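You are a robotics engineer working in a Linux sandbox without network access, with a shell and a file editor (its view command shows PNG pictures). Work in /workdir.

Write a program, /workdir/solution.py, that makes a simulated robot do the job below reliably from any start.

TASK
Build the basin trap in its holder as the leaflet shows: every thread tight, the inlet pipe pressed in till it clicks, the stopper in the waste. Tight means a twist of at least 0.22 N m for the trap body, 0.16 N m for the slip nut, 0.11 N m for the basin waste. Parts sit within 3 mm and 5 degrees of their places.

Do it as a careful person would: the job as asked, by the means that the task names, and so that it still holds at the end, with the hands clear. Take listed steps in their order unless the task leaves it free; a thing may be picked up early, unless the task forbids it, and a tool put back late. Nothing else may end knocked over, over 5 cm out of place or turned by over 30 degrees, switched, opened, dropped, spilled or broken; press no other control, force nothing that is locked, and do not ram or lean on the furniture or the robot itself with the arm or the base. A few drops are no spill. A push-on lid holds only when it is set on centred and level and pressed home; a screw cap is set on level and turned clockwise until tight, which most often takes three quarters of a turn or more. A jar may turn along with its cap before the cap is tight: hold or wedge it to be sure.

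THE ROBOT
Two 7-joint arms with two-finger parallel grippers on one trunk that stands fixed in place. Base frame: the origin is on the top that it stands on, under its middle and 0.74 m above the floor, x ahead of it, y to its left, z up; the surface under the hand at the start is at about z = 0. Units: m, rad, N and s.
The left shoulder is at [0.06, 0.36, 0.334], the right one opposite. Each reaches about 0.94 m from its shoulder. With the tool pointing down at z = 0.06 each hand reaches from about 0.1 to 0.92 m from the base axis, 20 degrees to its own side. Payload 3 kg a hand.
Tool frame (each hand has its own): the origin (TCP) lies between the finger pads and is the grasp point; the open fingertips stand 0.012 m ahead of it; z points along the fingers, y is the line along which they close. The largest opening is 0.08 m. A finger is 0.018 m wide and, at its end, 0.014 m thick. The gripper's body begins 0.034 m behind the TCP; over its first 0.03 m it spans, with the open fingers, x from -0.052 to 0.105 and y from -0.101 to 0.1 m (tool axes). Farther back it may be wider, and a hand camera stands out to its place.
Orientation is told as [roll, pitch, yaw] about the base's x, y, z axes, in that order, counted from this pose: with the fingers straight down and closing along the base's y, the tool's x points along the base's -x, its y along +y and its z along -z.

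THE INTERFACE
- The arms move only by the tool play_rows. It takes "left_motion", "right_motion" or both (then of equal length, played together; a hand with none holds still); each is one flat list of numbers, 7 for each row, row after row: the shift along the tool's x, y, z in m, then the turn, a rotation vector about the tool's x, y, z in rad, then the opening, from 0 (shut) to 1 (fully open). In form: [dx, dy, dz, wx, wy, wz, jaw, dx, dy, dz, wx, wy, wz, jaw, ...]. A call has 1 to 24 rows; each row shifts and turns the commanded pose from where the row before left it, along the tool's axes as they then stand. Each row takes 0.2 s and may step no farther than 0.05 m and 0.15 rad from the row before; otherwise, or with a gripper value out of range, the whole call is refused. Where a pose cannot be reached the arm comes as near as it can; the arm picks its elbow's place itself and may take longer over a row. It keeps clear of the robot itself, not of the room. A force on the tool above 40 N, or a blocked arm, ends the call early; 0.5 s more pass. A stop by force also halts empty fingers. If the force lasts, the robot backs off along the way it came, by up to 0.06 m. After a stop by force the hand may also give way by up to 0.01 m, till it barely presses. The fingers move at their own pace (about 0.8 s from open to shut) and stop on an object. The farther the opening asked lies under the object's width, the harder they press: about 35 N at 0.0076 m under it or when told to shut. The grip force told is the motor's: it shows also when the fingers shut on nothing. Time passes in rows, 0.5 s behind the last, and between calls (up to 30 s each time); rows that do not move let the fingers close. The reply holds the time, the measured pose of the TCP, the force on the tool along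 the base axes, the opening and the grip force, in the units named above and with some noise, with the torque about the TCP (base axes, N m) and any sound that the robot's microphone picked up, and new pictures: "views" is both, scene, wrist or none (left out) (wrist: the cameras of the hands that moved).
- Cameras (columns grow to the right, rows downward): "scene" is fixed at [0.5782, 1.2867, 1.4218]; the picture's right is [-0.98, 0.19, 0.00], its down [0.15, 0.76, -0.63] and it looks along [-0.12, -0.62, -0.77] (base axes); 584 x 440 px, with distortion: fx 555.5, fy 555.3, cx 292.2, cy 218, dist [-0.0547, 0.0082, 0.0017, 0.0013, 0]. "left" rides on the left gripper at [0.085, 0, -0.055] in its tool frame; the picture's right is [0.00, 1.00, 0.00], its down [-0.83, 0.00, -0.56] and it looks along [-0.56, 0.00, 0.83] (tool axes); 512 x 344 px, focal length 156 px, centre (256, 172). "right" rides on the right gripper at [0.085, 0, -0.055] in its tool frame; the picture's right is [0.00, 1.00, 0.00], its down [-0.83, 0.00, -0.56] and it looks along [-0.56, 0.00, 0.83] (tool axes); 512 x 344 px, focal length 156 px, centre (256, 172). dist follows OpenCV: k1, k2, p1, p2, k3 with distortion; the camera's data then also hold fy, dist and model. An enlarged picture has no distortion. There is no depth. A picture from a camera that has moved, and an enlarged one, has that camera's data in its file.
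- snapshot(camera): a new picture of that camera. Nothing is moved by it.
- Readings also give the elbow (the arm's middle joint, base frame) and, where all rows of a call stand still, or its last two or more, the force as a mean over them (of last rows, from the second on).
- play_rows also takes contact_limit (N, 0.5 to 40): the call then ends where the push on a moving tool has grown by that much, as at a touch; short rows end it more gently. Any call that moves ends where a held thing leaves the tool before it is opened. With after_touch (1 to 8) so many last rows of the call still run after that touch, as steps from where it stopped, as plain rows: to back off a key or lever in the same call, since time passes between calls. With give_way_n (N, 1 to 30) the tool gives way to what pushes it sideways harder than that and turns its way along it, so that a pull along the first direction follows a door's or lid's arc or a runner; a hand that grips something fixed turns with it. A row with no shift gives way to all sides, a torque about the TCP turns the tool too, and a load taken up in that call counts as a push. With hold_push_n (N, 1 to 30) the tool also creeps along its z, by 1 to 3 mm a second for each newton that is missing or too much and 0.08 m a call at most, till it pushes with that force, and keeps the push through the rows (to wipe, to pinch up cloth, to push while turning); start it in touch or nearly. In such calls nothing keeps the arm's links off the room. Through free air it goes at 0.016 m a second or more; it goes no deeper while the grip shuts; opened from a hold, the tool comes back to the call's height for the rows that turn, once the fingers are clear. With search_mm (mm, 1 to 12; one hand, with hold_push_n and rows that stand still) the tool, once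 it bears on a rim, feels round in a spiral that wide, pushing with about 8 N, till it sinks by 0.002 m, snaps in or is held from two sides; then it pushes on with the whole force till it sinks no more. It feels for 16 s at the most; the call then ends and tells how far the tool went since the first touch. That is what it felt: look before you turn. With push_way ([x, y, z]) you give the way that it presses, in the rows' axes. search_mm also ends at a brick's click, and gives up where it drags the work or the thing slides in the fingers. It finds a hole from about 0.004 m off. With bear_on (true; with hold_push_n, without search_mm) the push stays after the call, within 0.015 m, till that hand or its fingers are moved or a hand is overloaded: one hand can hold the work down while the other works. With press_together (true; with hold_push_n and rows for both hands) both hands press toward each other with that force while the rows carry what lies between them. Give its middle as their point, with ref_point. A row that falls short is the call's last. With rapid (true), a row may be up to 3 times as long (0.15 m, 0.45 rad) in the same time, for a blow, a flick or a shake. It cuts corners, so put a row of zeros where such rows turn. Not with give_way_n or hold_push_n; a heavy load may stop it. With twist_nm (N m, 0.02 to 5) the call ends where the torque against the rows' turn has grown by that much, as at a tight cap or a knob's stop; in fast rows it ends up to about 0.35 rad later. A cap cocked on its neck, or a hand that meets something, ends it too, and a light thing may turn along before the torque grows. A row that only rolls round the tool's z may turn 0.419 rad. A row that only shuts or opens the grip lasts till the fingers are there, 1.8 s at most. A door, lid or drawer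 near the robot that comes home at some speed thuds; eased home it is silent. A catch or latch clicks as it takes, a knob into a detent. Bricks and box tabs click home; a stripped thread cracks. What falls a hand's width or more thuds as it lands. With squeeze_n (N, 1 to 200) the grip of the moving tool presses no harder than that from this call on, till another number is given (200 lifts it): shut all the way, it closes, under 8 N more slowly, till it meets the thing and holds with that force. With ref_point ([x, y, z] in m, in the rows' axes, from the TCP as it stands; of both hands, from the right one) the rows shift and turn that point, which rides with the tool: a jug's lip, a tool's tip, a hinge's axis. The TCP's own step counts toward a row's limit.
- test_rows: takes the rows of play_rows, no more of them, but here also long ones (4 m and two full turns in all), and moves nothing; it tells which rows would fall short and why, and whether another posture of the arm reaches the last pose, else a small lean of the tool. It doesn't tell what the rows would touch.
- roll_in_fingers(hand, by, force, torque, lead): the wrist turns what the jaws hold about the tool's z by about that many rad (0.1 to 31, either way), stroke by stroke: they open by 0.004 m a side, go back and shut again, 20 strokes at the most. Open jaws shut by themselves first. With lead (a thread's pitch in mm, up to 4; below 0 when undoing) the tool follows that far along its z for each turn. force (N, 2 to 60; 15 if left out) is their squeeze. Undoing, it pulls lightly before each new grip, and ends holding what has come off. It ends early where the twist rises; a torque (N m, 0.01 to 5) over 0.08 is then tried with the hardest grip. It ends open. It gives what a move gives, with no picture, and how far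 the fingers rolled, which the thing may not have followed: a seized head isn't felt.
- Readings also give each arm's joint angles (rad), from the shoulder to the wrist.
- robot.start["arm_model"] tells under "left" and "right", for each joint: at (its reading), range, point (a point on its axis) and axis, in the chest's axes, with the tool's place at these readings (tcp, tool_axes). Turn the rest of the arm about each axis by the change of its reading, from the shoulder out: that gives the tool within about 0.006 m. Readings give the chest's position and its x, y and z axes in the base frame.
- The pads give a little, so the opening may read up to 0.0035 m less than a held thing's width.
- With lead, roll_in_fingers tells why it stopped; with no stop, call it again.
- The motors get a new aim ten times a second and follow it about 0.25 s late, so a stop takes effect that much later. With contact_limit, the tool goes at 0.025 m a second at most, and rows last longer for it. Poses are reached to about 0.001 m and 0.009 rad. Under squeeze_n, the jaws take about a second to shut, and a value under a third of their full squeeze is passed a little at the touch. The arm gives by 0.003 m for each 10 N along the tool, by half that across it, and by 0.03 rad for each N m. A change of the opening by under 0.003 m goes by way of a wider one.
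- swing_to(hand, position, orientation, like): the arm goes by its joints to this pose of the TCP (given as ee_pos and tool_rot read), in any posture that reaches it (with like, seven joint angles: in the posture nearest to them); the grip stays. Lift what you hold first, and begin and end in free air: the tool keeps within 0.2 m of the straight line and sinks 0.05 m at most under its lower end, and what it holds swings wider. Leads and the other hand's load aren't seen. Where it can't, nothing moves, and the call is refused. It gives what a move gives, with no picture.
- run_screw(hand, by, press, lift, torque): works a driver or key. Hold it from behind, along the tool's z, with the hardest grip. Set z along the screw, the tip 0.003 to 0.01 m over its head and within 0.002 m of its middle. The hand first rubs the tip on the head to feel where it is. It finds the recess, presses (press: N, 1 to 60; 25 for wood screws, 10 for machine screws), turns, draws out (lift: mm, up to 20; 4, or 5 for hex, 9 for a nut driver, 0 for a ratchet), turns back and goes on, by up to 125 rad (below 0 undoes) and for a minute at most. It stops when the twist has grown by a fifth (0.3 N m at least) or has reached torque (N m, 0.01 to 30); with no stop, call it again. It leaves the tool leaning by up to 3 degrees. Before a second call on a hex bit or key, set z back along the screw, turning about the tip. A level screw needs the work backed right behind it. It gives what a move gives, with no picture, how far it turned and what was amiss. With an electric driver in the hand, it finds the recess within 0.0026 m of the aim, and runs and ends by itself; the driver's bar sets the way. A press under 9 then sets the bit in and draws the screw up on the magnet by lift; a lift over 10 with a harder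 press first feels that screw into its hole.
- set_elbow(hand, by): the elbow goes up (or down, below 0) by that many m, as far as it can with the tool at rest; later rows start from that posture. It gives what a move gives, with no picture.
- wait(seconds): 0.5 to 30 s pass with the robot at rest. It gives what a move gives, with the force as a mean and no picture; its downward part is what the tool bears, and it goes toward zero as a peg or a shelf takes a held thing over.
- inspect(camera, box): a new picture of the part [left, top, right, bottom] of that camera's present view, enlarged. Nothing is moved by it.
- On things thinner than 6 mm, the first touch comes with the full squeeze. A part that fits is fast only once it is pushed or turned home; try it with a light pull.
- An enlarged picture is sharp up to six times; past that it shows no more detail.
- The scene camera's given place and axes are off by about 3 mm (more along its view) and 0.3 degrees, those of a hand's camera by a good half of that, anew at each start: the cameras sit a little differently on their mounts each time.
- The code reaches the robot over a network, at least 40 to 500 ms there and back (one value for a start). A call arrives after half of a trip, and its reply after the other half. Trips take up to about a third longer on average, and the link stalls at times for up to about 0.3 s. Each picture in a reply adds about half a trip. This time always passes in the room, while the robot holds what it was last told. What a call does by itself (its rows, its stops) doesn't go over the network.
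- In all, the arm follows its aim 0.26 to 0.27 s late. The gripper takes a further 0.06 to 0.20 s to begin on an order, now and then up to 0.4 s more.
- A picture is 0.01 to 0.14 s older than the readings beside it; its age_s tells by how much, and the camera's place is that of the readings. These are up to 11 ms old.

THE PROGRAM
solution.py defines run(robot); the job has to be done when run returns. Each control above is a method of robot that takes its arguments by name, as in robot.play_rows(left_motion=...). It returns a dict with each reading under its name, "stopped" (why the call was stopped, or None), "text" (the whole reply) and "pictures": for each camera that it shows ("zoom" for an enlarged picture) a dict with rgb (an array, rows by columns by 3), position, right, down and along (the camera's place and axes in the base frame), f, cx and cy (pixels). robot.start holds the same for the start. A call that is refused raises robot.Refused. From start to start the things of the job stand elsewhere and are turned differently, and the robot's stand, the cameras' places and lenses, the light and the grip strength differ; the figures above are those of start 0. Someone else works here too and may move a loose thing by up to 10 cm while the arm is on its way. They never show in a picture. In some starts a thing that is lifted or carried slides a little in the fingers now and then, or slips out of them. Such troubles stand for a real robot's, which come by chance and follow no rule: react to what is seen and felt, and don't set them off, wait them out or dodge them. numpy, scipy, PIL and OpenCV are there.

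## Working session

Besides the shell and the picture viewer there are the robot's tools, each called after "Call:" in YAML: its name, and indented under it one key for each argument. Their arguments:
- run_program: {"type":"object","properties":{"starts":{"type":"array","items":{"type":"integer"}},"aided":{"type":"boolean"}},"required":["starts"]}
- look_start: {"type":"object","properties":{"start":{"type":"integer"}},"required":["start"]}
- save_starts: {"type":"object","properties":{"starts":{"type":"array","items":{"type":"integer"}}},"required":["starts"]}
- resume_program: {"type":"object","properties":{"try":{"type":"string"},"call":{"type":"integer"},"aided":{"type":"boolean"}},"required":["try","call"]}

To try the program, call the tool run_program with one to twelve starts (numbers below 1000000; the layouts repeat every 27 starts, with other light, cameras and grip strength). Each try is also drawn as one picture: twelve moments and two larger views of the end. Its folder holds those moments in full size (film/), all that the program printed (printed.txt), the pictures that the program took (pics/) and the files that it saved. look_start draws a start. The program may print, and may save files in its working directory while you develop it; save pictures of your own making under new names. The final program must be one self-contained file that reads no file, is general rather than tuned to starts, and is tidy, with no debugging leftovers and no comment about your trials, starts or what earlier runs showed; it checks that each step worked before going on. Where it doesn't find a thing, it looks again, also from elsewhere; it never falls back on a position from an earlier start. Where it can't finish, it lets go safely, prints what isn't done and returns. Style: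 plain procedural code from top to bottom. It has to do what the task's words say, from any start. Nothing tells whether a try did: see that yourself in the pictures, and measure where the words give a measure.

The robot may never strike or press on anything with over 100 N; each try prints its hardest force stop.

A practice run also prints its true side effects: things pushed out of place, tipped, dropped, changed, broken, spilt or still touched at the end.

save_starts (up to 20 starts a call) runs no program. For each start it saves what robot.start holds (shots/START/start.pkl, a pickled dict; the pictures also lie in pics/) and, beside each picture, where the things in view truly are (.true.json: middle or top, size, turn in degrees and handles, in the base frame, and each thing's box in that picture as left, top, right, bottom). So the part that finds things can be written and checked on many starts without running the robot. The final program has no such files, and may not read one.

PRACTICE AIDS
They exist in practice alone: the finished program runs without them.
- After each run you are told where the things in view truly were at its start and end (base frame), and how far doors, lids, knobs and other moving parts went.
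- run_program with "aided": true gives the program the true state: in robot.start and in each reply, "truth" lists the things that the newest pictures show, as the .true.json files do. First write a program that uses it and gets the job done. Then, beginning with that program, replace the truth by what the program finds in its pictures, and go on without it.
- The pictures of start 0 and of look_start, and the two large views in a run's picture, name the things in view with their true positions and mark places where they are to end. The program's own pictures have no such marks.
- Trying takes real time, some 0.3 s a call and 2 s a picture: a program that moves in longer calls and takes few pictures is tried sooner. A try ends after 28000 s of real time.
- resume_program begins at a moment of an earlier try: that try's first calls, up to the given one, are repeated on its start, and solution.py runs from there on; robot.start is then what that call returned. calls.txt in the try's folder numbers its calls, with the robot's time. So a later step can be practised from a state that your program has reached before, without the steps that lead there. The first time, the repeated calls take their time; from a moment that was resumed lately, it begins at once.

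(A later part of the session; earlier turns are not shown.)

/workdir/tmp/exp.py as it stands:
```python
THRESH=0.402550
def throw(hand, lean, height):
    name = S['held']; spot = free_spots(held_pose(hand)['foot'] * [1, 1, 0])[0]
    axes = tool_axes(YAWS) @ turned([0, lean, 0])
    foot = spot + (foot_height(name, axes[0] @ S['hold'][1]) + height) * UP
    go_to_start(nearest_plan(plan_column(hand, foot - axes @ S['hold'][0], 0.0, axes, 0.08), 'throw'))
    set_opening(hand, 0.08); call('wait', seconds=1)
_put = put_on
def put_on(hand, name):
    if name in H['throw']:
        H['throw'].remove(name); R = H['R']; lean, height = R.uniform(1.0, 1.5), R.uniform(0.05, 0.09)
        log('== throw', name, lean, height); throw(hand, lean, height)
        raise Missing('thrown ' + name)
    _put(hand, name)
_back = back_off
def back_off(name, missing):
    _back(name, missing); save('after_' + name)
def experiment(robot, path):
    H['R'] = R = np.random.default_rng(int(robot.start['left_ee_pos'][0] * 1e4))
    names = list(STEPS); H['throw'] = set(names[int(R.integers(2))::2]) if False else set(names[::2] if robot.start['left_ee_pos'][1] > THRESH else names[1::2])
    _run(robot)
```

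```bash
cd /workdir; cat src/70_work.py; cat harness.py
```

```text
# ---------------------------------------------------------------- the steps

def holds(hand):
    """Whether the shut fingers have something between them."""
    return S['jaw'][hand] == 0 and S['now'][hand + '_opening'] > 0.005


def grips_rightly(hand, name):
    return abs(S['now'][hand + '_opening'] - STEPS[name]['width']) < 0.004


def check_grip(hand):
    if not holds(hand):
        raise Missing('the %s slipped from the fingers' % S['held'])
    if S['ready'] and not grips_rightly(hand, S['held']):
        S['ready'] = False
        raise Trouble('the %s has slid in the fingers' % S['held'])


def take_hold(hand, name, ready=True):
    """Note how a part that has just been gripped sits in the fingers, and whether it can go on the trap like that."""
    (tcp, tool), thing, part = pose(hand), S['things'][name], PARTS[name]
    foot, axes = tool.T @ (thing['foot'] - tcp), tool.T @ thing['axes']
    squared = turned(np.cross(axes[:, 2], unit(axes[:, 2] * [1, 0, 1])))
    foot, axes = squared @ foot, squared @ axes
    if name in SOFT_SEALS:
        axes = np.column_stack([np.cross([0, 1, 0], axes[:, 2]), [0, SQUASHED, 0], axes[:, 2]])
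    S['held'], S['hold'], S['ready'] = name, (foot, axes), ready
    S['fallen'].discard(name)
    heights = np.linspace(min(part['height'] / 2, 0.6 * part['radius']), part['height'], 4)
    balls = [(height * UP, part['radius']) for height in heights]
    balls += [(np.array([0.04, 0, OUTLET_HEIGHT]), 0.025)] * (name == 'trap body')
    S['load'][hand] = [[*(foot + axes @ middle), radius] for middle, radius in balls]


def let_go(hand, opening):
    S['held'], S['load'][hand] = None, ()
    set_opening(hand, opening)


def rise_to(hand, height):
    if pose(hand)[0][2] < height:
        shift(hand, (height - pose(hand)[0][2]) * UP)


def pick_up(name):
    """Take a part from the table and lift it; look for it anew if it is no longer where it was."""
    for _ in range(7):
        if name not in S['things']:
            search(name, S['last seen'].get(name))
        if name not in S['things']:
            raise Trouble('the %s is nowhere to be seen' % name)
        thing, plan = S['things'][name], plan_grasp(name)
        hand, planned = plan['hand'], dict(thing)
        S['hand'], S['last seen'][name] = hand, thing['foot']
        go_to_start(plan)
        set_opening(hand, plan['opening'])
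        if not measure_on_table(hand, name):
            del S['things'][name]
            continue
        moved, turn = thing['foot'] - planned['foot'], thing['axes'].T @ planned['axes']
        if (np.linalg.norm(moved) > 0.008 or turn[2, 2] < 0.99 or stands_level(name) != plan['level']
                or name == 'trap body' and plan['level'] and turn[0, 0] < 0.8):
            continue
        place, above = thing['foot'] + plan['offset'], pose(hand)[0] + moved
        if approach(hand, place, plan['axes'], plan['way']) or np.linalg.norm(pose(hand)[0] - place) < 0.003:
            set_opening(hand, 0, squeeze_n=STEPS[name]['squeeze'])
            if holds(hand) and (plan['aside'] or grips_rightly(hand, name)):
                take_hold(hand, name, not plan['aside'])
                glide(hand, above + 0.01 * UP)
                return check_grip(hand)
            set_opening(hand, plan['opening'])
        bar(place, plan['axes'])
        S['fallen'].add(name)
        glide(hand, above)
    raise Trouble('the %s cannot be gripped' % name)


def set_down(hand):
    """Set the held part on a free spot of the table, and draw the open hand up."""
    name, S['ready'] = S['held'], False
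    S['fallen'].add(name)
    line_up(hand, True)
    plan = plan_set_down(hand)
    go_to_start(plan)
    check_grip(hand)
    above = pose(hand)[0]
    line_up(hand, True)
    place = plan['foot'] + (0 if plan['gap'] else 0.004) * UP - plan['axes'] @ S['hold'][0]
    if not approach(hand, place, plan['axes']) and pose(hand)[0][2] > place[2] + 0.015:
        bar(place, plan['axes'])
        glide(hand, above)
        raise Trouble('the %s is stopped above the table' % name)
    if not plan['gap']:
        push_down(hand, 2)
    thing = held_pose(hand)
    if plan['tilt'] < PARTS[name]['tipping']:
        thing.update(foot=thing['foot'] * [1, 1, 0], axes=turned(bearing(thing['axes'][:, 0]) * UP))
    let_go(hand, plan['opening'])
    rise_to(hand, above[2])


def line_up(hand, free, also=()):
    """Look at the held part and the other points given; gives the nearest tool axes that set it on, and the view."""
    name, thing = S['held'], held_pose(hand)
    view = close_up(hand, np.vstack([cage(name, thing['foot'], thing['axes'], 0.006 if len(also) else 0.02), *also]))
    measure_hold(hand, view)
    choices = placing_axes(name, S['hold'], free)
    return choices[np.argmax(choices[:, :, 1] @ pose(hand)[1][:, 1])], view


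def bring_over_trap(hand, name):
    """Carry the held part over the trap and line it up; gives the middle of the trap's top and the tool's axes."""
    if name in ('trap cup', 'trap body'):
        line_up(hand, False)
    free = False
    plans = plan_over_trap(hand, name, S['hold'][0], placing_axes(name, S['hold']))
    if not plans and name == 'trap body':
        plans, free = plan_over_trap(hand, name, S['hold'][0], placing_axes(name, S['hold'], free=True)), True
    go_to_start(nearest_plan(plans, 'the trap'))
    for attempt in range(4):
        check_grip(hand)
        axes, view = line_up(hand, free, np.append(S['holder'][:2], trap_top()) + 0.03 * heading(YAWS))
        mouth, seen = measure_mouth(hand, view)
        turn = Rot.from_matrix(axes @ pose(hand)[1].T).magnitude()
        if turn < 0.06 and held_pose(hand)['foot'][2] > trap_top() + 0.012 and (seen or attempt > 1):
            break
        glide(hand, mouth + 0.025 * UP - axes @ (S['hold'][0] + [0 if seen else 0.025, 0, 0]), axes)
    return mouth, axes


def insert(hand, name):
    """Set the held part down on the trap, feeling round for the way in if it catches."""
    mouth, axes = bring_over_trap(hand, name)
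    place, rest, searches = mouth + 0.002 * UP - axes @ S['hold'][0], STEPS[name]['rest'], 0
    if approach(hand, place, axes):
        settle(hand, place, 0.0007)
    for _ in range(10):
        check_grip(hand)
        height = held_pose(hand)['foot'][2]
        if height > rest + 0.005:
            shift(hand, (rest + 0.003 - height) * UP, stride=0.005, contact_limit=5)
        push_down(hand, 10 if name == 'inlet pipe' and height < rest + 0.006 else 4)
        reached = held_pose(hand)['foot'][2]
        if reached < rest + (0.0028 if searches else 0.0018):
            return check_grip(hand)
        if height - reached < 0.001:
            if searches == 2:
                break
            push_down(hand, 8, search_mm=3)
            searches += 1
    raise Trouble('the %s does not go in' % name)


def drop_ring(hand, name):
    """Let the held ring go just above the trap, as well centred as the arm can."""
    mouth, axes = bring_over_trap(hand, name)
    place = mouth - axes @ S['hold'][0]
    place[2] = max(place[2], mouth[2] + finger_depth(axes)) + 0.0012
    if not approach(hand, place, axes) and pose(hand)[0][2] > place[2] + 0.004:
        raise Trouble('the %s is stopped above the trap' % name)
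    settle(hand, place, 0.0004)
    check_grip(hand)
    let_go(hand, 2 * PARTS[name]['radius'] + 0.004)
    set_opening(hand, wide_opening(name))
    S['things'][name].update(foot=np.append(mouth[:2], STEPS[name]['seat']), axes=np.eye(3))


def seat_ring(hand, name):
    """See that a ring is down; one that hangs on the rim is pressed level and wiped off it with shut fingers."""
    height, _, press_at, wipe = RIMS[name]
    rim = np.append(S['things'][name]['foot'][:2], height)
    for attempt in range(5):
        rise_to(hand, trap_top() + 0.025)
        yaw = tool_angles(pose(hand)[1])[2]
        glide(hand, np.append(rim[:2], trap_top() + 0.04), tool_axes(yaw))
        side = ring_high_side(hand, name, rim, 0.08 - 0.03 * attempt)
        if side is None:
            return
        axes = tool_axes(yaw + wrap(bearing(side) - yaw, np.pi))
        set_opening(hand, 0, squeeze_n=10)
        glide(hand, rim * [1, 1, 0] + press_at * side + (trap_top() + 0.025) * UP, axes)
        approach(hand, rim + press_at * side + (FINGERTIP + 0.009) * UP, axes)
        push_down(hand, 2)
        play(hand, [[*(axes.T @ side * wipe / 10), 0, 0, 0]] * 10, hold_push_n=2)
        rise_to(hand, trap_top() + 0.025)
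        set_opening(hand, 0.06)
    raise Trouble('the %s hangs on the rim' % name)


def look_at_trap(hand, name):
    """Draw the open hand up and tell how far above its seat a part stands."""
    rise_to(hand, trap_top() + 0.04)
    height = measure_on_trap(hand, name)
    if height is None:
        shift(hand, 0 * UP, np.copysign(0.9, wrist_turn(hand)) * UP)
        height = measure_on_trap(hand, name)
    if height is None:
        raise Missing('the %s is not on the trap' % name)
    return height


def reach_round(hand, name, plan=None):
    """Bring the open fingers down round a part that stands on the trap."""
    thing, grip = S['things'][name], STEPS[name]['grip']
    if plan is None:
        plan = nearest_plan(plan_over_trap(hand, name, grip * UP, tool_axes(YAWS)), 'the trap')
        make_room(hand, plan['track'])
    travel(hand, inverse(hand, np.append(thing['foot'][:2], trap_top() + 0.04), plan['axes'], plan['track'][0])[0][0])
    set_opening(hand, wide_opening(name))
    look_at_trap(hand, name)
    if not approach(hand, thing['foot'] + grip * thing['axes'][:, 2], plan['axes']):
        raise Trouble('the fingers do not get round the ' + name)


def take_off(hand, name):
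    """Grip the part that the fingers are round; if a light pull lifts it off the trap, it is held as if picked up."""
    thing = S['things'][name]
    set_opening(hand, 0, squeeze_n=STEPS[name]['squeeze'])
    if holds(hand) and not shift(hand, 0.008 * UP, stride=0.002, contact_limit=2)['stopped']:
        thing['foot'] = pose(hand)[0] - STEPS[name]['grip'] * thing['axes'][:, 2]
        S['built'].remove(name)
        take_hold(hand, name)


def roll(hand, angle, twist):
    """Turn what the fingers are round, following its thread; gives how far they rolled and what stopped them."""
    reply = call('roll_in_fingers', hand=hand, by=angle, force=25, torque=twist,
                 lead=float(np.sign(angle)) * THREAD_PITCH * 1000)
    S['jaw'][hand] = min(reply[hand + '_opening'] / FULL_OPENING, 1)
    return reply.get('fingers rolled', 0), reply['stopped']


def screw_in(hand, name):
    """Turn a part that stands on its thread till it is tight; one that binds early is taken off to be set on anew."""
    step, rolled, tight = STEPS[name], 0, False
    if not S['held']:
        reach_round(hand, name)
    S['held'], S['load'][hand] = None, ()
    axis, run = pose(hand)[0][:2], 2 * np.pi * (step['rest'] - step['seat']) / THREAD_PITCH
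    while not tight and rolled < (run + 1 if name == 'basin waste' else 2 * run):
        angle, stopped = roll(hand, run / 2 if rolled else 1.5, step['twist'])
        rolled, tight = rolled + max(angle, 1), 'torque asked' in str(stopped)
        if stopped and not tight:
            raise Trouble('the %s cannot be turned on: %s' % (name, stopped))
        if abs(joints(hand)[2]) > 0.5:
            call('set_elbow', hand=hand, by=0.2)
        yaw = tool_angles(pose(hand)[1])[2] + (0 if tight else wrist_turn(hand))
        glide(hand, np.append(axis, pose(hand)[0][2]), tool_axes(yaw))
    set_opening(hand, wide_opening(name))
    if not tight and name == 'basin waste':
        rise_to(hand, trap_top() + 0.04)
        hand, tight = tighten_waste(), True
    if not tight:
        raise Trouble('the %s does not come tight' % name)
    if look_at_trap(hand, name) > (0.0045 if rolled > 0.7 * run and name != 'basin waste' else 0.003):
        reach_round(hand, name)
        roll(hand, -rolled - 3, 1.0)
        take_off(hand, name)
        raise Trouble('the %s does not run down its thread' % name)


def tighten_waste():
    """The inlet pipe would turn along, so one hand holds it from the side while the other tightens the waste."""
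    plan = plan_steadying()
    side, hand, helper = plan['side'], plan['turn']['hand'], plan['side']['hand']
    S['hand'], tight = hand, False
    go_to_start(side)
    set_opening(helper, side['opening'])
    back, inward = pose(helper)[0], side['axes'][:, 2]
    try:
        if not approach(helper, forward(helper, side['track'][0])[0][0], side['axes'], -inward):
            raise Trouble('the %s hand does not get round the inlet pipe' % helper)
        set_opening(helper, 0, squeeze_n=25)
        if abs(S['now'][helper + '_opening'] - STEPS['dip pipe']['width']) > 0.004:
            raise Trouble('the %s hand has not got the inlet pipe' % helper)
        reach_round(hand, 'basin waste', plan['turn'])
        place = pose(hand)[0]
        for _ in range(20):
            glide(hand, place, turned(STROKE / 2 * UP) @ plan['turn']['axes'])
            set_opening(hand, 0, squeeze_n=25)
            reply = play(hand, [[0, 0, 0, 0, 0, STROKE / 22]] * 22, twist_nm=STEPS['basin waste']['twist'])
            tight = reply['stopped'] and 'torque grew' in reply['stopped']
            set_opening(hand, STEPS['basin waste']['width'] + 0.012)
            if tight:
                break
    finally:
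        set_opening(hand, FULL_OPENING)
        rise_to(hand, trap_top() + 0.04)
        set_opening(helper, side['opening'])
        glide(helper, back)
    if not tight:
        raise Trouble('the basin waste does not come tight')
    return hand


def put_on(hand, name):
    """Bring the held part to the trap; the inlet pipe is pressed till it clicks, a threaded part stays in the hand."""
    S['sounds'] = ''
    (drop_ring if name in SEALS else insert)(hand, name)
    for force in (10, 16, 22):
        if name == 'inlet pipe' and 'snap' not in S['sounds']:
            push_down(hand, force, rows=10)
    if S['held']:
        held_pose(hand)
        if not STEPS[name]['twist'] or pose(hand)[1][2, 2] > -0.999:
            let_go(hand, wide_opening(name))
    S['built'].append(name)


def secure(hand, name):
    """Check a part that is on the trap and do what it still needs; one that is not down is taken off again."""
    step = STEPS[name]
    if name in SEALS:
        return seat_ring(hand, name)
    if not S['held']:
        home = look_at_trap(hand, name) < step['rest'] - step['seat'] + 0.003
        if name == 'inlet pipe':
            home = 'snap' in S['sounds']
        if not home or step['twist'] and name in S['fallen']:
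            reach_round(hand, name)
            take_off(hand, name)
            raise Trouble('the %s is not home' % name)
    if step['twist']:
        screw_in(hand, name)


def back_off(name, missing):
    """After a mishap, draw the hand up with what it still holds, and note where a lost part may be."""
    hand, socket = S['hand'], np.append(S['holder'][:2], 0)
    if S['held'] and (missing or not holds(hand)):
        S['held'], S['last seen'][name] = None, held_pose(hand)['foot'] * [1, 1, 0]
        S['fallen'].add(name)
        missing = np.linalg.norm(S['last seen'][name] - socket) > 0.02
        if not missing:
            S['things'][name] = dict(foot=socket + STEPS[name]['rest'] * UP, axes=np.eye(3))
            S['built'].append(name)
    if not S['held']:
        let_go(hand, max(wide_opening(name), S['now'][hand + '_opening']))
    if np.linalg.norm((pose(hand)[0] - socket)[:2]) < 0.06:
        rise_to(hand, trap_top() + (0.03 + STEPS[name]['grip'] if S['held'] else 0.04))
    if missing:
        S['things'].pop(name, None)
        S['fallen'].add(name)
        if name in S['built']:
            S['built'].remove(name)
            S['last seen'][name] = socket


def build_in(name):
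    """Do one step of the leaflet, going on from wherever a mishap leaves it."""
    S['barred'] = []
    for _ in range(12):
        try:
            if name not in S['built']:
                if not S['held']:
                    pick_up(name)
                if not S['ready']:
                    set_down(S['hand'])
                    continue
                put_on(S['hand'], name)
            secure(S['hand'], name)
            S['things'][name]['foot'][2] = STEPS[name]['seat']
            return
        except Trouble as trouble:
            print('Trying again:', trouble)
            back_off(name, isinstance(trouble, Missing))
    raise Trouble('the %s could not be built in' % name)


def give_up(hand):
    """Let go of a part that is still held: on a free spot, or failing that on whatever lies under it."""
    try:
        set_down(hand)
    except (Trouble, S['robot'].Refused) as trouble:
        print('Letting go where the hand is:', trouble)
        if holds(hand):
            S['held'], height = None, held_pose(hand)['foot'][2]
            shift(hand, -height * UP, contact_limit=4)
        let_go(hand, FULL_OPENING)


def begin(robot):
    S.clear()
    S.update(robot=robot, now=robot.start, sounds='', random=np.random.default_rng(0), hand='right', held=None,
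             arm={hand: load_arm(robot.start, hand) for hand in HANDS}, jaw=dict.fromkeys(HANDS, 1.0),
             load=dict.fromkeys(HANDS, ()), lens={}, balance={}, socket={}, solids={}, things={}, built=[],
             fallen=set(), barred=[], ready=False, holder=None, board=None, table=None)
    S['mount error'], S['last seen'] = dict.fromkeys(HANDS, np.zeros(6)), {}
    for hand in HANDS:
        view, (tcp, axes) = view_of(hand, robot.start['pictures'][hand]), pose(hand)
        S['lens'][hand] = dict(view, place=axes.T @ (view['place'] - tcp), axes=axes.T @ view['axes'])


def run(robot):
    begin(robot)
    to_do = list(STEPS)
    try:
        survey()
        for hand in HANDS:
            calibrate(hand)
        while to_do:
            build_in(to_do[0])
            print('Done:', to_do.pop(0))
    except (Trouble, robot.Refused) as trouble:
        print('Stopped: %s. Not done: %s.' % (trouble, ', '.join(to_do)))
        if S['held']:
            give_up(S['hand'])
    rise_to(S['hand'], pose(S['hand'])[0][2] + 0.06)

# ======== dev harness
import pickle, time, os, traceback, json
np.set_printoptions(suppress=True, precision=4, linewidth=220)
H = dict(n=0, log=open('log.txt', 'w'), truth={}, views=[], pics=0)
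def log(*a):
    H['log'].write(' '.join(str(x) for x in a) + '\n'); H['log'].flush()
_call = call
def call(control, **k):
    t0 = time.process_time()
    try:
        r = _call(control, **k)
    except Missing as e:
        H['n'] += 1; r = S['now']; log(H['n'], 't=%.1f' % r['time'], control, 'SLIP', S['held'], r[S['hand'] + '_ee_pos'], r.get('heard')); raise
    except S['robot'].Refused as e:
        log(H['n'], control, 'REFUSED', e, k); raise
    H['n'] += 1
    hand = k.get('hand') or k.get('camera') or ('left' if 'left_motion' in k else 'right' if 'right_motion' in k else S['hand'])
    brief = {a: (round(v, 3) if isinstance(v, float) else v) for a, v in k.items() if a not in ('left_motion', 'right_motion', 'position', 'orientation', 'like', 'hand', 'camera', 'push_way')}
    m = k.get(hand + '_motion')
    extra = ''
    if m: m = np.reshape(m, (-1, 7)); extra = 'x%d d=%s w=%.2f jaw=%.3f' % (len(m), np.round(m[:, :3].sum(0) * 1000, 1), m[:, 5].sum(), m[-1, 6] * .08)
    if r.get('pictures'): H['pics'] += len(r['pictures']); extra += ' pic#%d' % H['pics']
    if 'left_ee_pos' in r:
        extra += ' -> %s op=%.4f F=%s' % (np.array(r[hand + '_ee_pos']), r[hand + '_opening'], r[hand + '_ft_force'])
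    log(H['n'], 't=%.1f' % r.get('time', -1), control, hand[0], brief or '', extra, ('STOP ' + r['stopped']) if r.get('stopped') else '', ('HEARD %s' % r['heard']) if r.get('heard') else '', ('rolled %s' % r['fingers rolled']) if 'fingers rolled' in r else '')
    if 'search_mm' in k or control == 'roll_in_fingers': log('   TEXT', ' | '.join(l for l in r['text'].split('\n') if not l.startswith(('left_', 'right_', 'chest', 'time')))[:400])
    for o in truth_items(r): H['truth'][o['name']] = o
    return r
def truth_items(r):
    t = r.get('truth') or []
    if isinstance(t, dict): t = t.get('things') or [o for v in t.values() for o in (v['things'] if isinstance(v, dict) else v)]
    return [o for o in t if isinstance(o, dict) and 'name' in o]
def true_foot(name):
    o = H['truth'].get(name)
    if not o or 'centre' not in o or 'foot_top_z' not in o: return None
    return np.array([*o['centre'][:2], o['foot_top_z'][0]]) - (name == 'trap body') * 0.0135 * heading(np.radians(o['yaw']))
def versus(name, foot):
    t = true_foot(name)
    return '' if t is None else 'err_mm=%s' % np.round((foot - t) * 1000, 1)
def traced(fname, after):
    f = globals()[fname]
    def g(*a, **k):
        r = f(*a, **k); after(r, *a, **k); return r
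    globals()[fname] = g
def after_fit(r, views, name, foot, axes, spread, *a, **k):
    if len(spread) > 2 and not H.get('quiet'): log('   fit', name, 'q=%.2f' % r[3], 'foot', r[0], 'moved', np.round((r[0] - foot) * 1000, 1), 'tilt=%.3f' % np.hypot(*r[1][:2, 2]), versus(name, r[0]), np.round(r[2] * 1000, 1) if name == 'holder' else '')
traced('fit', after_fit)
_likely = likely_fits
def likely_fits(view, name, *a, **k):
    H['quiet'] = True; t0 = time.process_time(); r = _likely(view, name, *a, **k); H['quiet'] = False
    log('   likely', name, ' '.join('%.2f/%.0f' % (f[3], np.degrees(np.arccos(np.clip(f[1][2, 2], -1, 1)))) for f in r), 'cpu %.1f' % (time.process_time() - t0)); return r
traced('fit_fallen', lambda r, v, name, *a: log('   fallen', name, 'q=%.2f' % r[3], 'mid', r[0] + r[1][:, 2] * PARTS[name]['height'] / 2, 'axis', np.round(r[1][:, 2], 2), 'TRUE', {k: v for k, v in H['truth'].get(name, {}).items() if k not in ('name', 'box')}))
traced('plan_set_down', lambda p, hand: log('   setdown', p['foot'], 'tilt=%.2f cost=%.2f' % (p['tilt'], p['cost']), 'angles', tool_angles(p['axes'])))
traced('best_turn', lambda r, v, name, *a: log('   turn', name, 'q=%.2f' % r, 'yaw=%.1f' % np.degrees(bearing(S['things'][name]['axes'][:, 0])), 'true', H['truth'].get(name, {}).get('yaw')))
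traced('ring_high_side', lambda r, *a: log('   ring', r))
traced('measure_on_trap', lambda r, *a: log('   on_trap', a[1], r))
traced('plan_grasp', lambda p, name: log('   grasp', name, p['hand'], 'cost=%.2f' % p['cost'], 'angles', tool_angles(p['axes']), 'q', np.round(p['track'][0], 2)))
traced('find_parts', lambda r, c, names: [log('   found', n, S['things'][n]['foot'], versus(n, S['things'][n]['foot'])) if n in S['things'] else log('   NOT found', n, true_foot(n)) for n in names])
traced('find_furniture', lambda r, c: log('   furniture', r, S['holder'], S['board'], S['table'], S['balance']))
def keep_view(r, hand, points):
    H['views'].append((H['n'], dict(r, rgb=r['rgb'].astype(np.uint8), readings={k: v for k, v in r['readings'].items() if k not in ('pictures', 'text')}), dump()))
traced('close_up', keep_view)
def dump():
    import copy
    return copy.deepcopy({k: v for k, v in S.items() if k not in ('robot', 'now', 'lens', 'arm')})
def save(tag):
    pickle.dump(dict(dump(), lens=S['lens'], arm=S['arm'], n=H['n']), open('state_%d_%s.pkl' % (H['n'], tag.replace(' ', '_')), 'wb'))
for _f in ('build_in', 'put_on', 'secure', 'tighten_waste'):
    def wrap_f(fname=_f, f=globals()[_f]):
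        def g(*a):
            log('==', fname, *a); save(fname + '_' + (a[-1] if a else '')); return f(*a)
        globals()[fname] = g
    wrap_f()
_print = print
def print(*a):
    log('PRINT', *a)
    if a[0] != 'Done:': _print('[%d]' % H['n'], *a)
_run = run
def run(robot):
    try:
        path = open('/workdir/tmp/resume.txt').read().strip()
        if os.path.exists('/workdir/tmp/exp.py'):
            for o in truth_items(robot.start): H['truth'][o['name']] = o
            exec(open('/workdir/tmp/exp.py').read(), globals()); experiment(robot, path)
        elif not path:
            for o in truth_items(robot.start): H['truth'][o['name']] = o
            _run(robot)
        else:
            S.clear(); S.update(pickle.load(open('/workdir/' + path, 'rb'))); H['n'] = S.pop('n'); S.update(robot=robot, now=robot.start); S.setdefault('fallen', set()); S.setdefault('ready', True)
            if 'left_ee_pos' not in robot.start: call('wait', seconds=0.5)
            if 'tighten_waste' in path: tighten_waste(); look_at_trap(S['hand'], 'basin waste')
            names = list(STEPS); tag = path.rsplit('/', 1)[1][:-4]
            first = max([i for i, n in enumerate(names) if tag.endswith(n.replace(' ', '_'))] or [10])
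            for n in names[first:]: build_in(n); print('Done:', n)
            rise_to(S['hand'], pose(S['hand'])[0][2] + 0.06)
    except Exception:
        log(traceback.format_exc()); _print(traceback.format_exc()[-600:])
    pickle.dump(dict(views=H['views'], arm=S['arm'], lens=S['lens']), open('views.pkl', 'wb'))
    _print('calls', H['n'], 'time', S['now']['time'])
```

```bash
cd /workdir; ls runs | tail -12; cat tmp/exp.py; grep -v '^   fit' runs/039_start2/log.txt | cut -c1-260 | sed -n '45,140p'
```

```text
034_start17
034_start6
035_start6
036_start6
037_start15
037_start17
037_start6
037_start7
038_start1
038_start2
039_start1
039_start2
THRESH=0.402550
def throw(hand, lean, height):
    name = S['held']; spot = free_spots(held_pose(hand)['foot'] * [1, 1, 0])[0]
    axes = tool_axes(YAWS) @ turned([0, lean, 0])
    foot = spot + (foot_height(name, axes[0] @ S['hold'][1]) + height) * UP
    go_to_start(nearest_plan(plan_column(hand, foot - axes @ S['hold'][0], 0.0, axes, 0.08), 'throw'))
    set_opening(hand, 0.08); call('wait', seconds=1)
_put = put_on
def put_on(hand, name):
    if name in H['throw']:
        H['throw'].remove(name); R = H['R']; lean, height = R.uniform(1.0, 1.5), R.uniform(0.05, 0.09)
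        log('== throw', name, lean, height); throw(hand, lean, height)
        raise Missing('thrown ' + name)
    _put(hand, name)
_back = back_off
def back_off(name, missing):
    _back(name, missing); save('after_' + name)
def experiment(robot, path):
    H['R'] = R = np.random.default_rng(int(robot.start['left_ee_pos'][0] * 1e4))
    names = list(STEPS); H['throw'] = set(names[int(R.integers(2))::2]) if False else set(names[::2] if robot.start['left_ee_pos'][1] > THRESH else names[1::2])
    _run(robot)
29 t=54.2 swing_to l   -> [0.5751 0.4119 0.3457] op=0.0798 F=[-0.2, 0.2, 0.3]   
30 t=55.5 wait r {'seconds': 0.5}  -> [ 0.2983 -0.3843  0.5706] op=0.0800 F=[-0.1, -0.1, -0.2]   
31 t=57.0 swing_to r   -> [ 0.3885 -0.2635  0.5762] op=0.0800 F=[-0.2, -0.5, 0.0]   
32 t=58.9 swing_to r   -> [ 0.4666 -0.0375  0.3537] op=0.0800 F=[0.6, 0.2, 0.1]   
33 t=60.8 swing_to r   -> [0.3108 0.114  0.0717] op=0.0800 F=[0.0, 0.8, -0.2]   
34 t=62.1 wait r {'seconds': 0.5}  -> [0.311  0.1139 0.0719] op=0.0800 F=[-0.4, 0.4, 0.1]   
35 t=-1.0 inspect r {'box': [167, 97, 342, 215]}  pic#14   
36 t=65.3 swing_to r   -> [0.3105 0.1138 0.0717] op=0.0800 F=[0.4, 0.1, -0.9]   
37 t=66.5 wait r {'seconds': 0.5}  -> [0.3106 0.1138 0.0718] op=0.0800 F=[0.5, 0.2, 0.2]   
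38 t=-1.0 inspect r {'box': [166, 97, 342, 215]}  pic#15   
39 t=69.9 swing_to r   -> [0.3107 0.1136 0.0718] op=0.0800 F=[0.1, 0.0, 0.0]   
40 t=71.2 wait r {'seconds': 0.5}  -> [0.3107 0.1136 0.0719] op=0.0800 F=[0.0, -0.5, -0.2]   
41 t=-1.0 inspect r {'box': [166, 97, 341, 215]}  pic#16   
== build_in trap cup
   grasp trap cup right cost=0.71 angles [0.     0.     0.5236] q [ 0.98  0.73 -0.    1.82 -0.    0.59  0.45]
42 t=75.2 swing_to r   -> [0.4184 0.1726 0.1013] op=0.0800 F=[-0.5, -0.5, 0.9]   
43 t=76.4 wait r {'seconds': 0.5}  -> [0.4189 0.1728 0.1016] op=0.0800 F=[0.3, -1.0, -0.5]   
44 t=77.6 play_rows r  x2 d=[0. 0. 0.] w=0.00 jaw=0.080 -> [0.4189 0.1728 0.1016] op=0.0800 F=[-0.9, -0.6, -0.1]   
45 t=-1.0 inspect r {'box': [181, 120, 323, 215]}  pic#17   
46 t=80.7 play_rows r {'contact_limit': 6} x2 d=[-0.4  0.9 45.6] w=0.00 jaw=0.080 -> [0.4186 0.1745 0.0558] op=0.0800 F=[-0.6, -0.5, -0.1]   
47 t=82.0 play_rows r {'contact_limit': 6} x1 d=[ 0.2 -0.8 12.8] w=-0.00 jaw=0.080 -> [0.4192 0.173  0.0426] op=0.0800 F=[0.4, -0.8, -0.1]   
48 t=83.2 play_rows r {'contact_limit': 6} x1 d=[-0.   0.8  6.6] w=-0.00 jaw=0.080 -> [0.4183 0.1744 0.0372] op=0.0800 F=[0.2, 1.0, 0.9]   
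49 t=85.2 play_rows r {'squeeze_n': 30} x2 d=[0. 0. 0.] w=0.00 jaw=0.000 -> [0.4182 0.1744 0.0369] op=0.0573 F=[-0.8, -0.6, 0.0]   
50 t=86.5 play_rows r  x3 d=[ -0.5  -0.4 -74.7] w=0.00 jaw=0.000 -> [0.4184 0.1755 0.1117] op=0.0573 F=[-0.8, -0.1, -1.1]   
== throw trap cup 1.0216350564873407 0.05336746494456352
51 t=88.8 swing_to r   -> [0.4001 0.1914 0.1692] op=0.0573 F=[1.0, -0.6, -0.3]   
52 t=90.5 swing_to r   -> [0.4004 0.2043 0.2497] op=0.0573 F=[0.2, 0.6, -0.1]   
53 t=92.2 swing_to r   -> [0.4043 0.2021 0.0918] op=0.0573 F=[0.1, -0.7, -0.1]   
54 t=93.5 wait r {'seconds': 0.5}  -> [0.4043 0.202  0.0917] op=0.0573 F=[-0.6, 0.4, -0.4]   
55 t=95.0 play_rows r  x2 d=[0. 0. 0.] w=0.00 jaw=0.080 -> [0.4043 0.202  0.0917] op=0.0801 F=[-0.9, -0.3, 0.4]   
56 t=96.8 wait r {'seconds': 1}  -> [0.4043 0.202  0.0917] op=0.0801 F=[-0.4, -0.5, -0.4]   
PRINT Trying again: thrown trap cup
57 t=98.0 play_rows r  x2 d=[0. 0. 0.] w=0.00 jaw=0.080 -> [0.4043 0.202  0.0916] op=0.0801 F=[0.2, -0.4, -0.5]  HEARD thud, thud 
58 t=99.9 swing_to l   -> [0.4572 0.4003 0.4866] op=0.0798 F=[-0.1, 0.2, -0.5]   
59 t=101.6 swing_to l   -> [0.2981 0.384  0.5706] op=0.0798 F=[0.0, -0.3, 0.6]   
60 t=102.9 wait r {'seconds': 0.5}  -> [0.404  0.2022 0.0916] op=0.0801 F=[-0.3, -0.1, 0.3]   
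61 t=104.4 swing_to r   -> [0.4314 0.1858 0.1618] op=0.0801 F=[0.5, 0.2, -0.4]   
62 t=105.9 swing_to r   -> [0.438  0.1838 0.2362] op=0.0801 F=[-0.4, -0.7, -0.9]   
63 t=107.5 swing_to r   -> [0.4352 0.1947 0.3301] op=0.0801 F=[-0.5, -0.9, 0.2]   
64 t=108.7 wait r {'seconds': 0.5}  -> [0.4353 0.1947 0.33  ] op=0.0801 F=[-0.5, -0.4, -0.1]   
65 t=-1.0 snapshot r   pic#18   
66 t=-1.0 inspect r {'box': [142, 16, 366, 167]}  pic#19   
67 t=-1.0 inspect r {'box': [223, 148, 309, 205]}  pic#20   
   likely trap cup 0.38/178 0.63/92 0.32/63 0.31/88 0.26/91 0.34/65 0.31/64 0.31/65 cpu 6.0
   fallen trap cup q=0.63 mid [0.3335 0.3304 0.0291] axis [-0.73 -0.69 -0.04] TRUE {'centre': [1.052, 0.631, -0.711], 'size': [0.058, 0.058, 0.052], 'yaw': 138.0, 'tilt': 90, 'foot_top_z': [-0.743, -0.679]}
68 t=-1.0 inspect r {'box': [159, 151, 244, 208]}  pic#21   
   likely trap cup 0.35/90 0.37/64 0.31/88 0.39/65 0.34/66 0.34/91 0.42/179 0.33/15 cpu 6.2
   fallen trap cup q=0.42 mid [0.4514 0.4211 0.0367] axis [-0.01 -0.01 -1.  ] TRUE {'centre': [1.052, 0.631, -0.711], 'size': [0.058, 0.058, 0.052], 'yaw': 138.0, 'tilt': 90, 'foot_top_z': [-0.743, -0.679]}
69 t=-1.0 inspect r {'box': [299, 163, 384, 220]}  pic#22   
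   likely trap cup 0.48/92 0.31/88 0.40/91 0.31/64 0.34/67 0.29/65 0.31/91 0.38/92 cpu 1.8
   fallen trap cup q=0.48 mid [0.0646 0.2881 0.0281] axis [-0.29 -0.96 -0.03] TRUE {'centre': [1.052, 0.631, -0.711], 'size': [0.058, 0.058, 0.052], 'yaw': 138.0, 'tilt': 90, 'foot_top_z': [-0.743, -0.679]}
70 t=-1.0 inspect r {'box': [248, 54, 351, 124]}  pic#23   
   likely trap cup 0.47/93 0.32/14 0.32/14 0.48/90 0.30/13 0.30/13 0.29/3 0.30/178 cpu 6.0
   fallen trap cup q=0.48 mid [0.3473 0.1097 0.0501] axis [ 0.26 -0.97  0.  ] TRUE {'centre': [1.052, 0.631, -0.711], 'size': [0.058, 0.058, 0.052], 'yaw': 138.0, 'tilt': 90, 'foot_top_z': [-0.743, -0.679]}
71 t=-1.0 inspect r {'box': [252, 86, 339, 144]}  pic#24   
   likely trap cup 0.63/67 0.27/65 0.26/90 0.46/97 0.27/65 0.30/87 0.21/93 0.29/89 cpu 6.3
   fallen trap cup q=0.63 mid [0.3299 0.1433 0.0382] axis [-0.65  0.65  0.4 ] TRUE {'centre': [1.052, 0.631, -0.711], 'size': [0.058, 0.058, 0.052], 'yaw': 138.0, 'tilt': 90, 'foot_top_z': [-0.743, -0.679]}
72 t=-1.0 inspect r {'box': [270, 98, 356, 155]}  pic#25   
   likely trap cup 0.45/67 0.27/14 0.22/90 0.26/65 0.17/90 0.23/91 0.26/13 0.25/67 cpu 5.9
   fallen trap cup q=0.45 mid [0.2786 0.1431 0.0498] axis [-0.65  0.65  0.4 ] TRUE {'centre': [1.052, 0.631, -0.711], 'size': [0.058, 0.058, 0.052], 'yaw': 138.0, 'tilt': 90, 'foot_top_z': [-0.743, -0.679]}
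73 t=-1.0 inspect r {'box': [292, 86, 378, 144]}  pic#26   
   likely trap cup 0.18/91 0.21/66 0.17/91 0.36/67 0.21/90 0.28/66 0.26/66 0.19/92 cpu 9.1
   fallen trap cup q=0.36 mid [0.2586 0.1327 0.0339] axis [-0.65  0.65  0.4 ] TRUE {'centre': [1.052, 0.631, -0.711], 'size': [0.058, 0.058, 0.052], 'yaw': 138.0, 'tilt': 90, 'foot_top_z': [-0.743, -0.679]}
74 t=-1.0 inspect r {'box': [291, 54, 394, 124]}  pic#27   
   likely trap cup 0.44/64 0.27/65 0.21/13 0.21/90 0.30/68 0.25/66 0.26/15 0.25/65 cpu 8.8
   fallen trap cup q=0.44 mid [0.2811 0.0575 0.0353] axis [-0.64 -0.64  0.43] TRUE {'centre': [1.052, 0.631, -0.711], 'size': [0.058, 0.058, 0.052], 'yaw': 138.0, 'tilt': 90, 'foot_top_z': [-0.743, -0.679]}
75 t=-1.0 inspect r {'box': [268, 36, 380, 112]}  pic#28   
   likely trap cup 0.46/93 0.35/92 0.64/64 0.35/92 0.31/65 0.27/66 0.30/67 0.31/179 cpu 9.2
   fallen trap cup q=0.64 mid [0.3217 0.0801 0.041 ] axis [-0.64 -0.64  0.43] TRUE {'centre': [1.052, 0.631, -0.711], 'size': [0.058, 0.058, 0.052], 'yaw': 138.0, 'tilt': 90, 'foot_top_z': [-0.743, -0.679]}
   grasp trap cup right cost=4.90 angles [-0.     -0.3     0.7878] q [ 1.27  0.44 -0.24  2.52 -0.23 -0.1   0.5 ]
76 t=176.5 swing_to r   -> [0.4043 0.148  0.21  ] op=0.0801 F=[-1.1, -1.2, -0.1]   
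77 t=178.6 swing_to r   -> [0.3078 0.0659 0.1237] op=0.0801 F=[0.9, 0.1, -0.6]   
78 t=179.8 wait r {'seconds': 0.5}  -> [0.308  0.0658 0.1235] op=0.0801 F=[-0.4, 1.1, -0.4]   
79 t=181.0 play_rows r  x2 d=[0. 0. 0.] w=0.00 jaw=0.080 -> [0.308  0.0658 0.1235] op=0.0801 F=[-0.1, -0.1, -0.3]   
80 t=-1.0 inspect r {'box': [158, 92, 348, 219]}  pic#29   
   likely trap cup 0.47/177 0.47/91 0.32/92 0.33/15 0.35/90 0.38/90 0.36/89 0.32/66 cpu 8.9
   fallen trap cup q=0.47 mid [0.2993 0.094  0.0336] axis [ 0.05  0.01 -1.  ] TRUE {'centre': [1.052, 0.631, -0.711], 'size': [0.058, 0.058, 0.052], 'yaw': 138.0, 'tilt': 90, 'foot_top_z': [-0.743, -0.679]}
81 t=192.6 swing_to r   -> [0.3418 0.0953 0.2109] op=0.0801 F=[-0.3, 0.0, -0.6]   
82 t=194.2 swing_to r   -> [0.3383 0.0963 0.33  ] op=0.0801 F=[-0.6, -0.3, -0.1]   
83 t=195.5 wait r {'seconds': 0.5}  -> [0.3383 0.0963 0.3298] op=0.0801 F=[-0.2, 0.9, -0.5]   
84 t=-1.0 snapshot r   pic#30   
85 t=-1.0 inspect r {'box': [141, 16, 366, 166]}  pic#31   
86 t=-1.0 inspect r {'box': [221, 163, 306, 221]}  pic#32   
   likely trap cup 0.36/67 0.38/67 0.33/177 0.24/90 0.36/89 0.27/66 0.29/67 0.24/93 cpu 5.6
   fallen trap cup q=0.38 mid [0.3207 0.3307 0.0324] axis [ 0.46 -0.8   0.39] TRUE {'centre': [1.052, 0.631, -0.711], 'size': [0.058, 0.058, 0.052], 'yaw': 138.0, 'tilt': 90, 'foot_top_z': [-0.743, -0.679]}
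87 t=-1.0 inspect r {'box': [173, 179, 259, 237]}  pic#33   
   likely trap cup 0.37/177 0.40/67 0.36/91 0.34/66 0.32/90 0.35/65 0.34/91 0.37/89 cpu 6.7
   fallen trap cup q=0.40 mid [0.4468 0.4164 0.0379] axis [-0.65 -0.65  0.38] TRUE {'centre': [1.052, 0.631, -0.711], 'size': [0.058, 0.058, 0.052], 'yaw': 138.0, 'tilt': 90, 'foot_top_z': [-0.743, -0.679]}
88 t=-1.0 inspect r {'box': [309, 140, 394, 197]}  pic#34   
   likely trap cup 0.39/88 0.44/68 0.29/89 0.24/89 0.39/65 0.31/90 0.28/92 0.27/90 cpu 2.0
   fallen trap cup q=0.44 mid [0.0489 0.2627 0.0297] axis [0.22 0.9  0.38] TRUE {'centre': [1.052, 0.631, -0.711], 'size': [0.058, 0.058, 0.052], 'yaw': 138.0, 'tilt': 90, 'foot_top_z': [-0.743, -0.679]}
89 t=-1.0 inspect r {'box': [198, 84, 286, 143]}  pic#35   
   likely trap cup 0.46/92 0.33/91 0.28/90 0.29/91 0.28/67 0.33/67 0.23/67 0.23/89 cpu 6.6
   fallen trap cup q=0.46 mid [0.3465 0.1078 0.0357] axis [ 0.7  -0.71 -0.03] TRUE {'centre': [1.052, 0.631, -0.711], 'size': [0.058, 0.058, 0.052], 'yaw': 138.0, 'tilt': 90, 'foot_top_z': [-0.743, -0.679]}
90 t=-1.0 inspect r {'box': [211, 104, 296, 162]}  pic#36   
   likely trap cup 0.55/70 0.25/92 0.21/90 0.28/90 0.29/65 0.23/90 0.24/68 0.20/92 cpu 6.5
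```

```bash
cd /workdir; cat vw.py; cat sub.py; for r in 038_start1 038_start2 039_start1 039_start2; do echo $r; ls -la runs/$r/views.pkl; grep -c fallen runs/$r/log.txt; done; grep -E 'fallen|PRINT|== throw' runs/039_start1/log.txt | cut -c1-230
```

```text
# usage: vw.py run out call[,call..] ; draws the close-ups with the model lines as known after the fit
import sys,pickle,glob
exec(''.join(open(f).read() for f in sorted(glob.glob('/workdir/src/*.py'))))
np.set_printoptions(suppress=True,precision=4,linewidth=200)
def load(run):
    D=pickle.load(open(glob.glob(f'/workdir/runs/{run}*/views.pkl')[0],'rb')); return D
def select(D,n):
    for k,v,st in D['views']:
        if k==n:
            S.clear(); S.update(pickle.loads(pickle.dumps(st))); S['arm']=D['arm']; S['lens']=D['lens']; S['now']=v['readings']
            return dict(v,rgb=v['rgb'].astype(np.float32))
def draw(v,items,scale=1.25):
    im=cv2.resize(np.clip(v['rgb']*1.2,0,255).astype(np.uint8),None,fx=scale,fy=scale,interpolation=cv2.INTER_CUBIC)
    for (name,foot,axes),col in zip(items,[(255,255,0),(255,0,255),(0,255,255),(0,255,0)]):
        local,_=seen_lines(v,name,foot,axes)
        for p in (project(v,foot+local@axes.T)+.5)*scale-.5: cv2.circle(im,tuple(np.int32(np.round(p))),0,col,1)
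    return im
def sheet(ims,out,cols=2):
    h=max(i.shape[0] for i in ims); w=max(i.shape[1] for i in ims); ims=[np.pad(i,((0,h-i.shape[0]),(0,w-i.shape[1]),(0,0))) for i in ims]
    while len(ims)%cols: ims.append(0*ims[0])
    cv2.imwrite(out,np.vstack([np.hstack(ims[i:i+cols]) for i in range(0,len(ims),cols)])[...,::-1])
def state(path):
    S.clear(); S.update(pickle.load(open(glob.glob('/workdir/runs/'+path)[0],'rb')))
def gaps(hand,q,opening,load=()):
    m,r=robot_balls(hand,q,opening,load); m=m[0]; o=other_hand(hand); tm,tr=robot_balls(o,joints(o),.08); out=[]
    for tag,a,ar,off,b,br in (('stand',m[9:],r[9:],9,STAND_BALLS[:,:3],STAND_BALLS[:,3]),('self',m[19:],r[19:],19,m[:9],r[:9]),('other',m,r,0,tm[0],tr)):
        d=np.linalg.norm(a[:,None]-b[None],axis=-1)-ar[:,None]-br; i,j=np.unravel_index(d.argmin(),d.shape); out.append(f'{tag} {d.min():.3f} ball{i+off}{a[i].round(3)} vs{j}{b[j].round(3)}')
    return ' | '.join(out)
if __name__=='__main__':
    D=load(sys.argv[1])
    if len(sys.argv)==2: print([k for k,_,_ in D['views']]); sys.exit()
    ims=[]
    for n in map(int,sys.argv[2].split(',')):
        v=select(D,n); im=draw(v,[],float(sys.argv[4]) if len(sys.argv)>4 else 1.0); cv2.putText(im,str(n),(4,16),0,.5,(255,255,0),1); ims.append(im)
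    sheet(ims,'/workdir/tmp/a.png',int(sys.argv[3]) if len(sys.argv)>3 else 3)
def sub(f,a,b):
    f='/workdir/src/'+f if '/' not in f else f
    s=open(f).read(); assert s.count(a)==1,(f,a,s.count(a)); open(f,'w').write(s.replace(a,b))
def between(f,a,b,new):
    f='/workdir/src/'+f if '/' not in f else f
    s=open(f).read(); i=s.index(a); j=s.index(b,i) if b else len(s); open(f,'w').write(s[:i]+new+s[j:])
038_start1
-rw-r--r-- 1 agent agent 9273457 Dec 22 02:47 runs/038_start1/views.pkl
0
038_start2
-rw-r--r-- 1 agent agent 9273460 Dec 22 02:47 runs/038_start2/views.pkl
0
039_start1
-rw-r--r-- 1 agent agent 58131554 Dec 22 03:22 runs/039_start1/views.pkl
22
039_start2
-rw-r--r-- 1 agent agent 47106709 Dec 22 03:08 runs/039_start2/views.pkl
62
PRINT Done: trap cup
== throw hair catcher 1.3302520626447896 0.05077320295179907
PRINT Trying again: no arm can reach throw
PRINT Done: hair catcher
PRINT Trying again: the cup seal hangs on the rim
PRINT Trying again: the cup seal hangs on the rim
PRINT Trying again: the cup seal hangs on the rim
PRINT Trying again: the cup seal hangs on the rim
PRINT Trying again: the cup seal hangs on the rim
PRINT Done: cup seal
== throw trap body 1.3334901080610218 0.056471094598858296
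PRINT Trying again: thrown trap body
   fallen trap body q=0.58 mid [0.3883 0.1606 0.0277] axis [ 0.07  0.99 -0.07] TRUE {'centre': [0.374, 0.162, 0.026], 'size': [0.086, 0.059, 0.074], 'yaw': 175.0, 'tilt': 94, 'foot_top_z': [-0.012, 0.064]}
   fallen trap body q=0.52 mid [0.2597 0.0982 0.0284] axis [ 0.99 -0.06 -0.15] TRUE {'centre': [0.374, 0.162, 0.026], 'size': [0.086, 0.059, 0.074], 'yaw': 175.0, 'tilt': 94, 'foot_top_z': [-0.012, 0.064]}
   fallen trap body q=0.51 mid [0.2747 0.2237 0.0419] axis [ 0.99 -0.07 -0.13] TRUE {'centre': [0.374, 0.162, 0.026], 'size': [0.086, 0.059, 0.074], 'yaw': 175.0, 'tilt': 94, 'foot_top_z': [-0.012, 0.064]}
   fallen trap body q=0.65 mid [0.3881 0.1613 0.0282] axis [ 0.09  0.99 -0.07] TRUE {'centre': [0.374, 0.162, 0.026], 'size': [0.086, 0.059, 0.074], 'yaw': 175.0, 'tilt': 94, 'foot_top_z': [-0.012, 0.064]}
   fallen trap body q=0.52 mid [0.3984 0.2867 0.0292] axis [ 0.06  1.   -0.06] TRUE {'centre': [0.387, 0.296, 0.037], 'size': [0.086, 0.059, 0.074], 'yaw': 81.0, 'tilt': 0, 'foot_top_z': [0.0, 0.074]}
   fallen trap body q=0.86 mid [0.3849 0.2828 0.0359] axis [-0. -0.  1.] TRUE {'centre': [0.387, 0.296, 0.037], 'size': [0.086, 0.059, 0.074], 'yaw': 81.0, 'tilt': 0, 'foot_top_z': [0.0, 0.074]}
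   fallen trap body q=0.82 mid [0.3851 0.2828 0.0374] axis [0. 0. 1.] TRUE {'centre': [0.387, 0.296, 0.037], 'size': [0.086, 0.059, 0.074], 'yaw': 81.0, 'tilt': 0, 'foot_top_z': [0.0, 0.074]}
PRINT Done: trap body
PRINT Done: dip pipe
== throw neck seal 1.4574396411808004 0.0736241764862036
PRINT Trying again: thrown neck seal
   fallen neck seal q=0.93 mid [0.4291 0.2568 0.0024] axis [0.04 0.03 1.  ] TRUE {'centre': [0.428, 0.258, 0.003], 'size': [0.039, 0.039, 0.006], 'yaw': -11.0, 'tilt': 180, 'foot_top_z': [0.0, 0.006]}
   fallen neck seal q=0.99 mid [0.428  0.2581 0.0031] axis [-0.  0.  1.] TRUE {'centre': [0.428, 0.258, 0.003], 'size': [0.039, 0.039, 0.006], 'yaw': -11.0, 'tilt': 180, 'foot_top_z': [0.0, 0.006]}
PRINT Done: neck seal
PRINT Done: slip nut
== throw inlet pipe 1.1934225841718802 0.054295173622735414
PRINT Trying again: thrown inlet pipe
   fallen inlet pipe q=0.86 mid [ 0.4044 -0.2813  0.02  ] axis [ 0.86 -0.34  0.37] TRUE {'centre': [0.404, -0.281, 0.02], 'size': [0.05, 0.05, 0.048], 'yaw': 53.0, 'tilt': 69, 'foot_top_z': [-0.021, 0.062]}
   fallen inlet pipe q=0.76 mid [ 0.4055 -0.2811  0.0204] axis [ 0.87 -0.34  0.36] TRUE {'centre': [0.404, -0.281, 0.02], 'size': [0.05, 0.05, 0.048], 'yaw': 53.0, 'tilt': 69, 'foot_top_z': [-0.021, 0.062]}
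   fallen inlet pipe q=0.88 mid [ 0.3897 -0.284   0.0246] axis [ 0. -0.  1.] TRUE {'centre': [0.389, -0.284, 0.024], 'size': [0.05, 0.05, 0.048], 'yaw': -127.0, 'tilt': 0, 'foot_top_z': [0.0, 0.048]}
PRINT Done: inlet pipe
PRINT Done: waste washer
== throw basin waste 1.2856563691391074 0.05709860756150377
PRINT Trying again: thrown basin waste
   fallen basin waste q=0.25 mid [0.2789 0.21   0.024 ] axis [-0.02  0.01 -1.  ] TRUE {'centre': [0.207, -0.162, 0.025], 'size': [0.058, 0.058, 0.037], 'yaw': 77.0, 'tilt': 73, 'foot_top_z': [-0.017, 0.067]}
   fallen basin waste q=0.30 mid [0.2688 0.098  0.0364] axis [0.01 0.95 0.31] TRUE {'centre': [0.207, -0.162, 0.025], 'size': [0.058, 0.058, 0.037], 'yaw': 77.0, 'tilt': 73, 'foot_top_z': [-0.017, 0.067]}
   fallen basin waste q=0.31 mid [0.2743 0.157  0.0413] axis [0.03 0.95 0.31] TRUE {'centre': [0.207, -0.162, 0.025], 'size': [0.058, 0.058, 0.037], 'yaw': 77.0, 'tilt': 73, 'foot_top_z': [-0.017, 0.067]}
   fallen basin waste q=0.26 mid [ 0.376  -0.0591  0.0301] axis [-0.93 -0.24  0.29] TRUE {'centre': [0.207, -0.162, 0.025], 'size': [0.058, 0.058, 0.037], 'yaw': 77.0, 'tilt': 73, 'foot_top_z': [-0.017, 0.067]}
   fallen basin waste q=0.00 mid [ 0.3548 -0.0196  0.0379] axis [0.67 0.67 0.3 ] TRUE {'centre': [0.207, -0.162, 0.025], 'size': [0.058, 0.058, 0.037], 'yaw': 77.0, 'tilt': 73, 'foot_top_z': [-0.017, 0.067]}
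   fallen basin waste q=0.46 mid [ 0.3157 -0.0224  0.0253] axis [ 0.86 -0.45  0.24] TRUE {'centre': [0.207, -0.162, 0.025], 'size': [0.058, 0.058, 0.037], 'yaw': 77.0, 'tilt': 73, 'foot_top_z': [-0.017, 0.067]}
   fallen basin waste q=0.32 mid [ 0.3034 -0.0622  0.0261] axis [0.93 0.23 0.29] TRUE {'centre': [0.207, -0.162, 0.025], 'size': [0.058, 0.058, 0.037], 'yaw': 77.0, 'tilt': 73, 'foot_top_z': [-0.017, 0.067]}
   fallen basin waste q=0.44 mid [ 0.3096 -0.0984  0.0422] axis [-0.    0.97  0.23] TRUE {'centre': [0.207, -0.162, 0.025], 'size': [0.058, 0.058, 0.037], 'yaw': 77.0, 'tilt': 73, 'foot_top_z': [-0.017, 0.067]}
   fallen basin waste q=0.62 mid [ 0.3501 -0.0964  0.0325] axis [0.   0.98 0.22] TRUE {'centre': [0.207, -0.162, 0.025], 'size': [0.058, 0.058, 0.037], 'yaw': 77.0, 'tilt': 73, 'foot_top_z': [-0.017, 0.067]}
   fallen basin waste q=0.60 mid [ 0.3424 -0.0944  0.0302] axis [0.   0.99 0.1 ] TRUE {'centre': [0.207, -0.162, 0.025], 'size': [0.058, 0.058, 0.037], 'yaw': 77.0, 'tilt': 73, 'foot_top_z': [-0.017, 0.067]}
PRINT Trying again: no arm can reach the basin waste
PRINT Trying again: no arm can reach the basin waste
PRINT Trying again: no arm can reach the basin waste
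PRINT Trying again: no arm can reach the basin waste
PRINT Trying again: no arm can reach the basin waste
PRINT Trying again: no arm can reach the basin waste
PRINT Trying again: no arm can reach the basin waste
PRINT Trying again: no arm can reach the basin waste
PRINT Trying again: no arm can reach the basin waste
PRINT Trying again: no arm can reach the basin waste
PRINT Trying again: no arm can reach the basin waste
PRINT Stopped: the basin waste could not be built in. Not done: basin waste, waste stopper.
```

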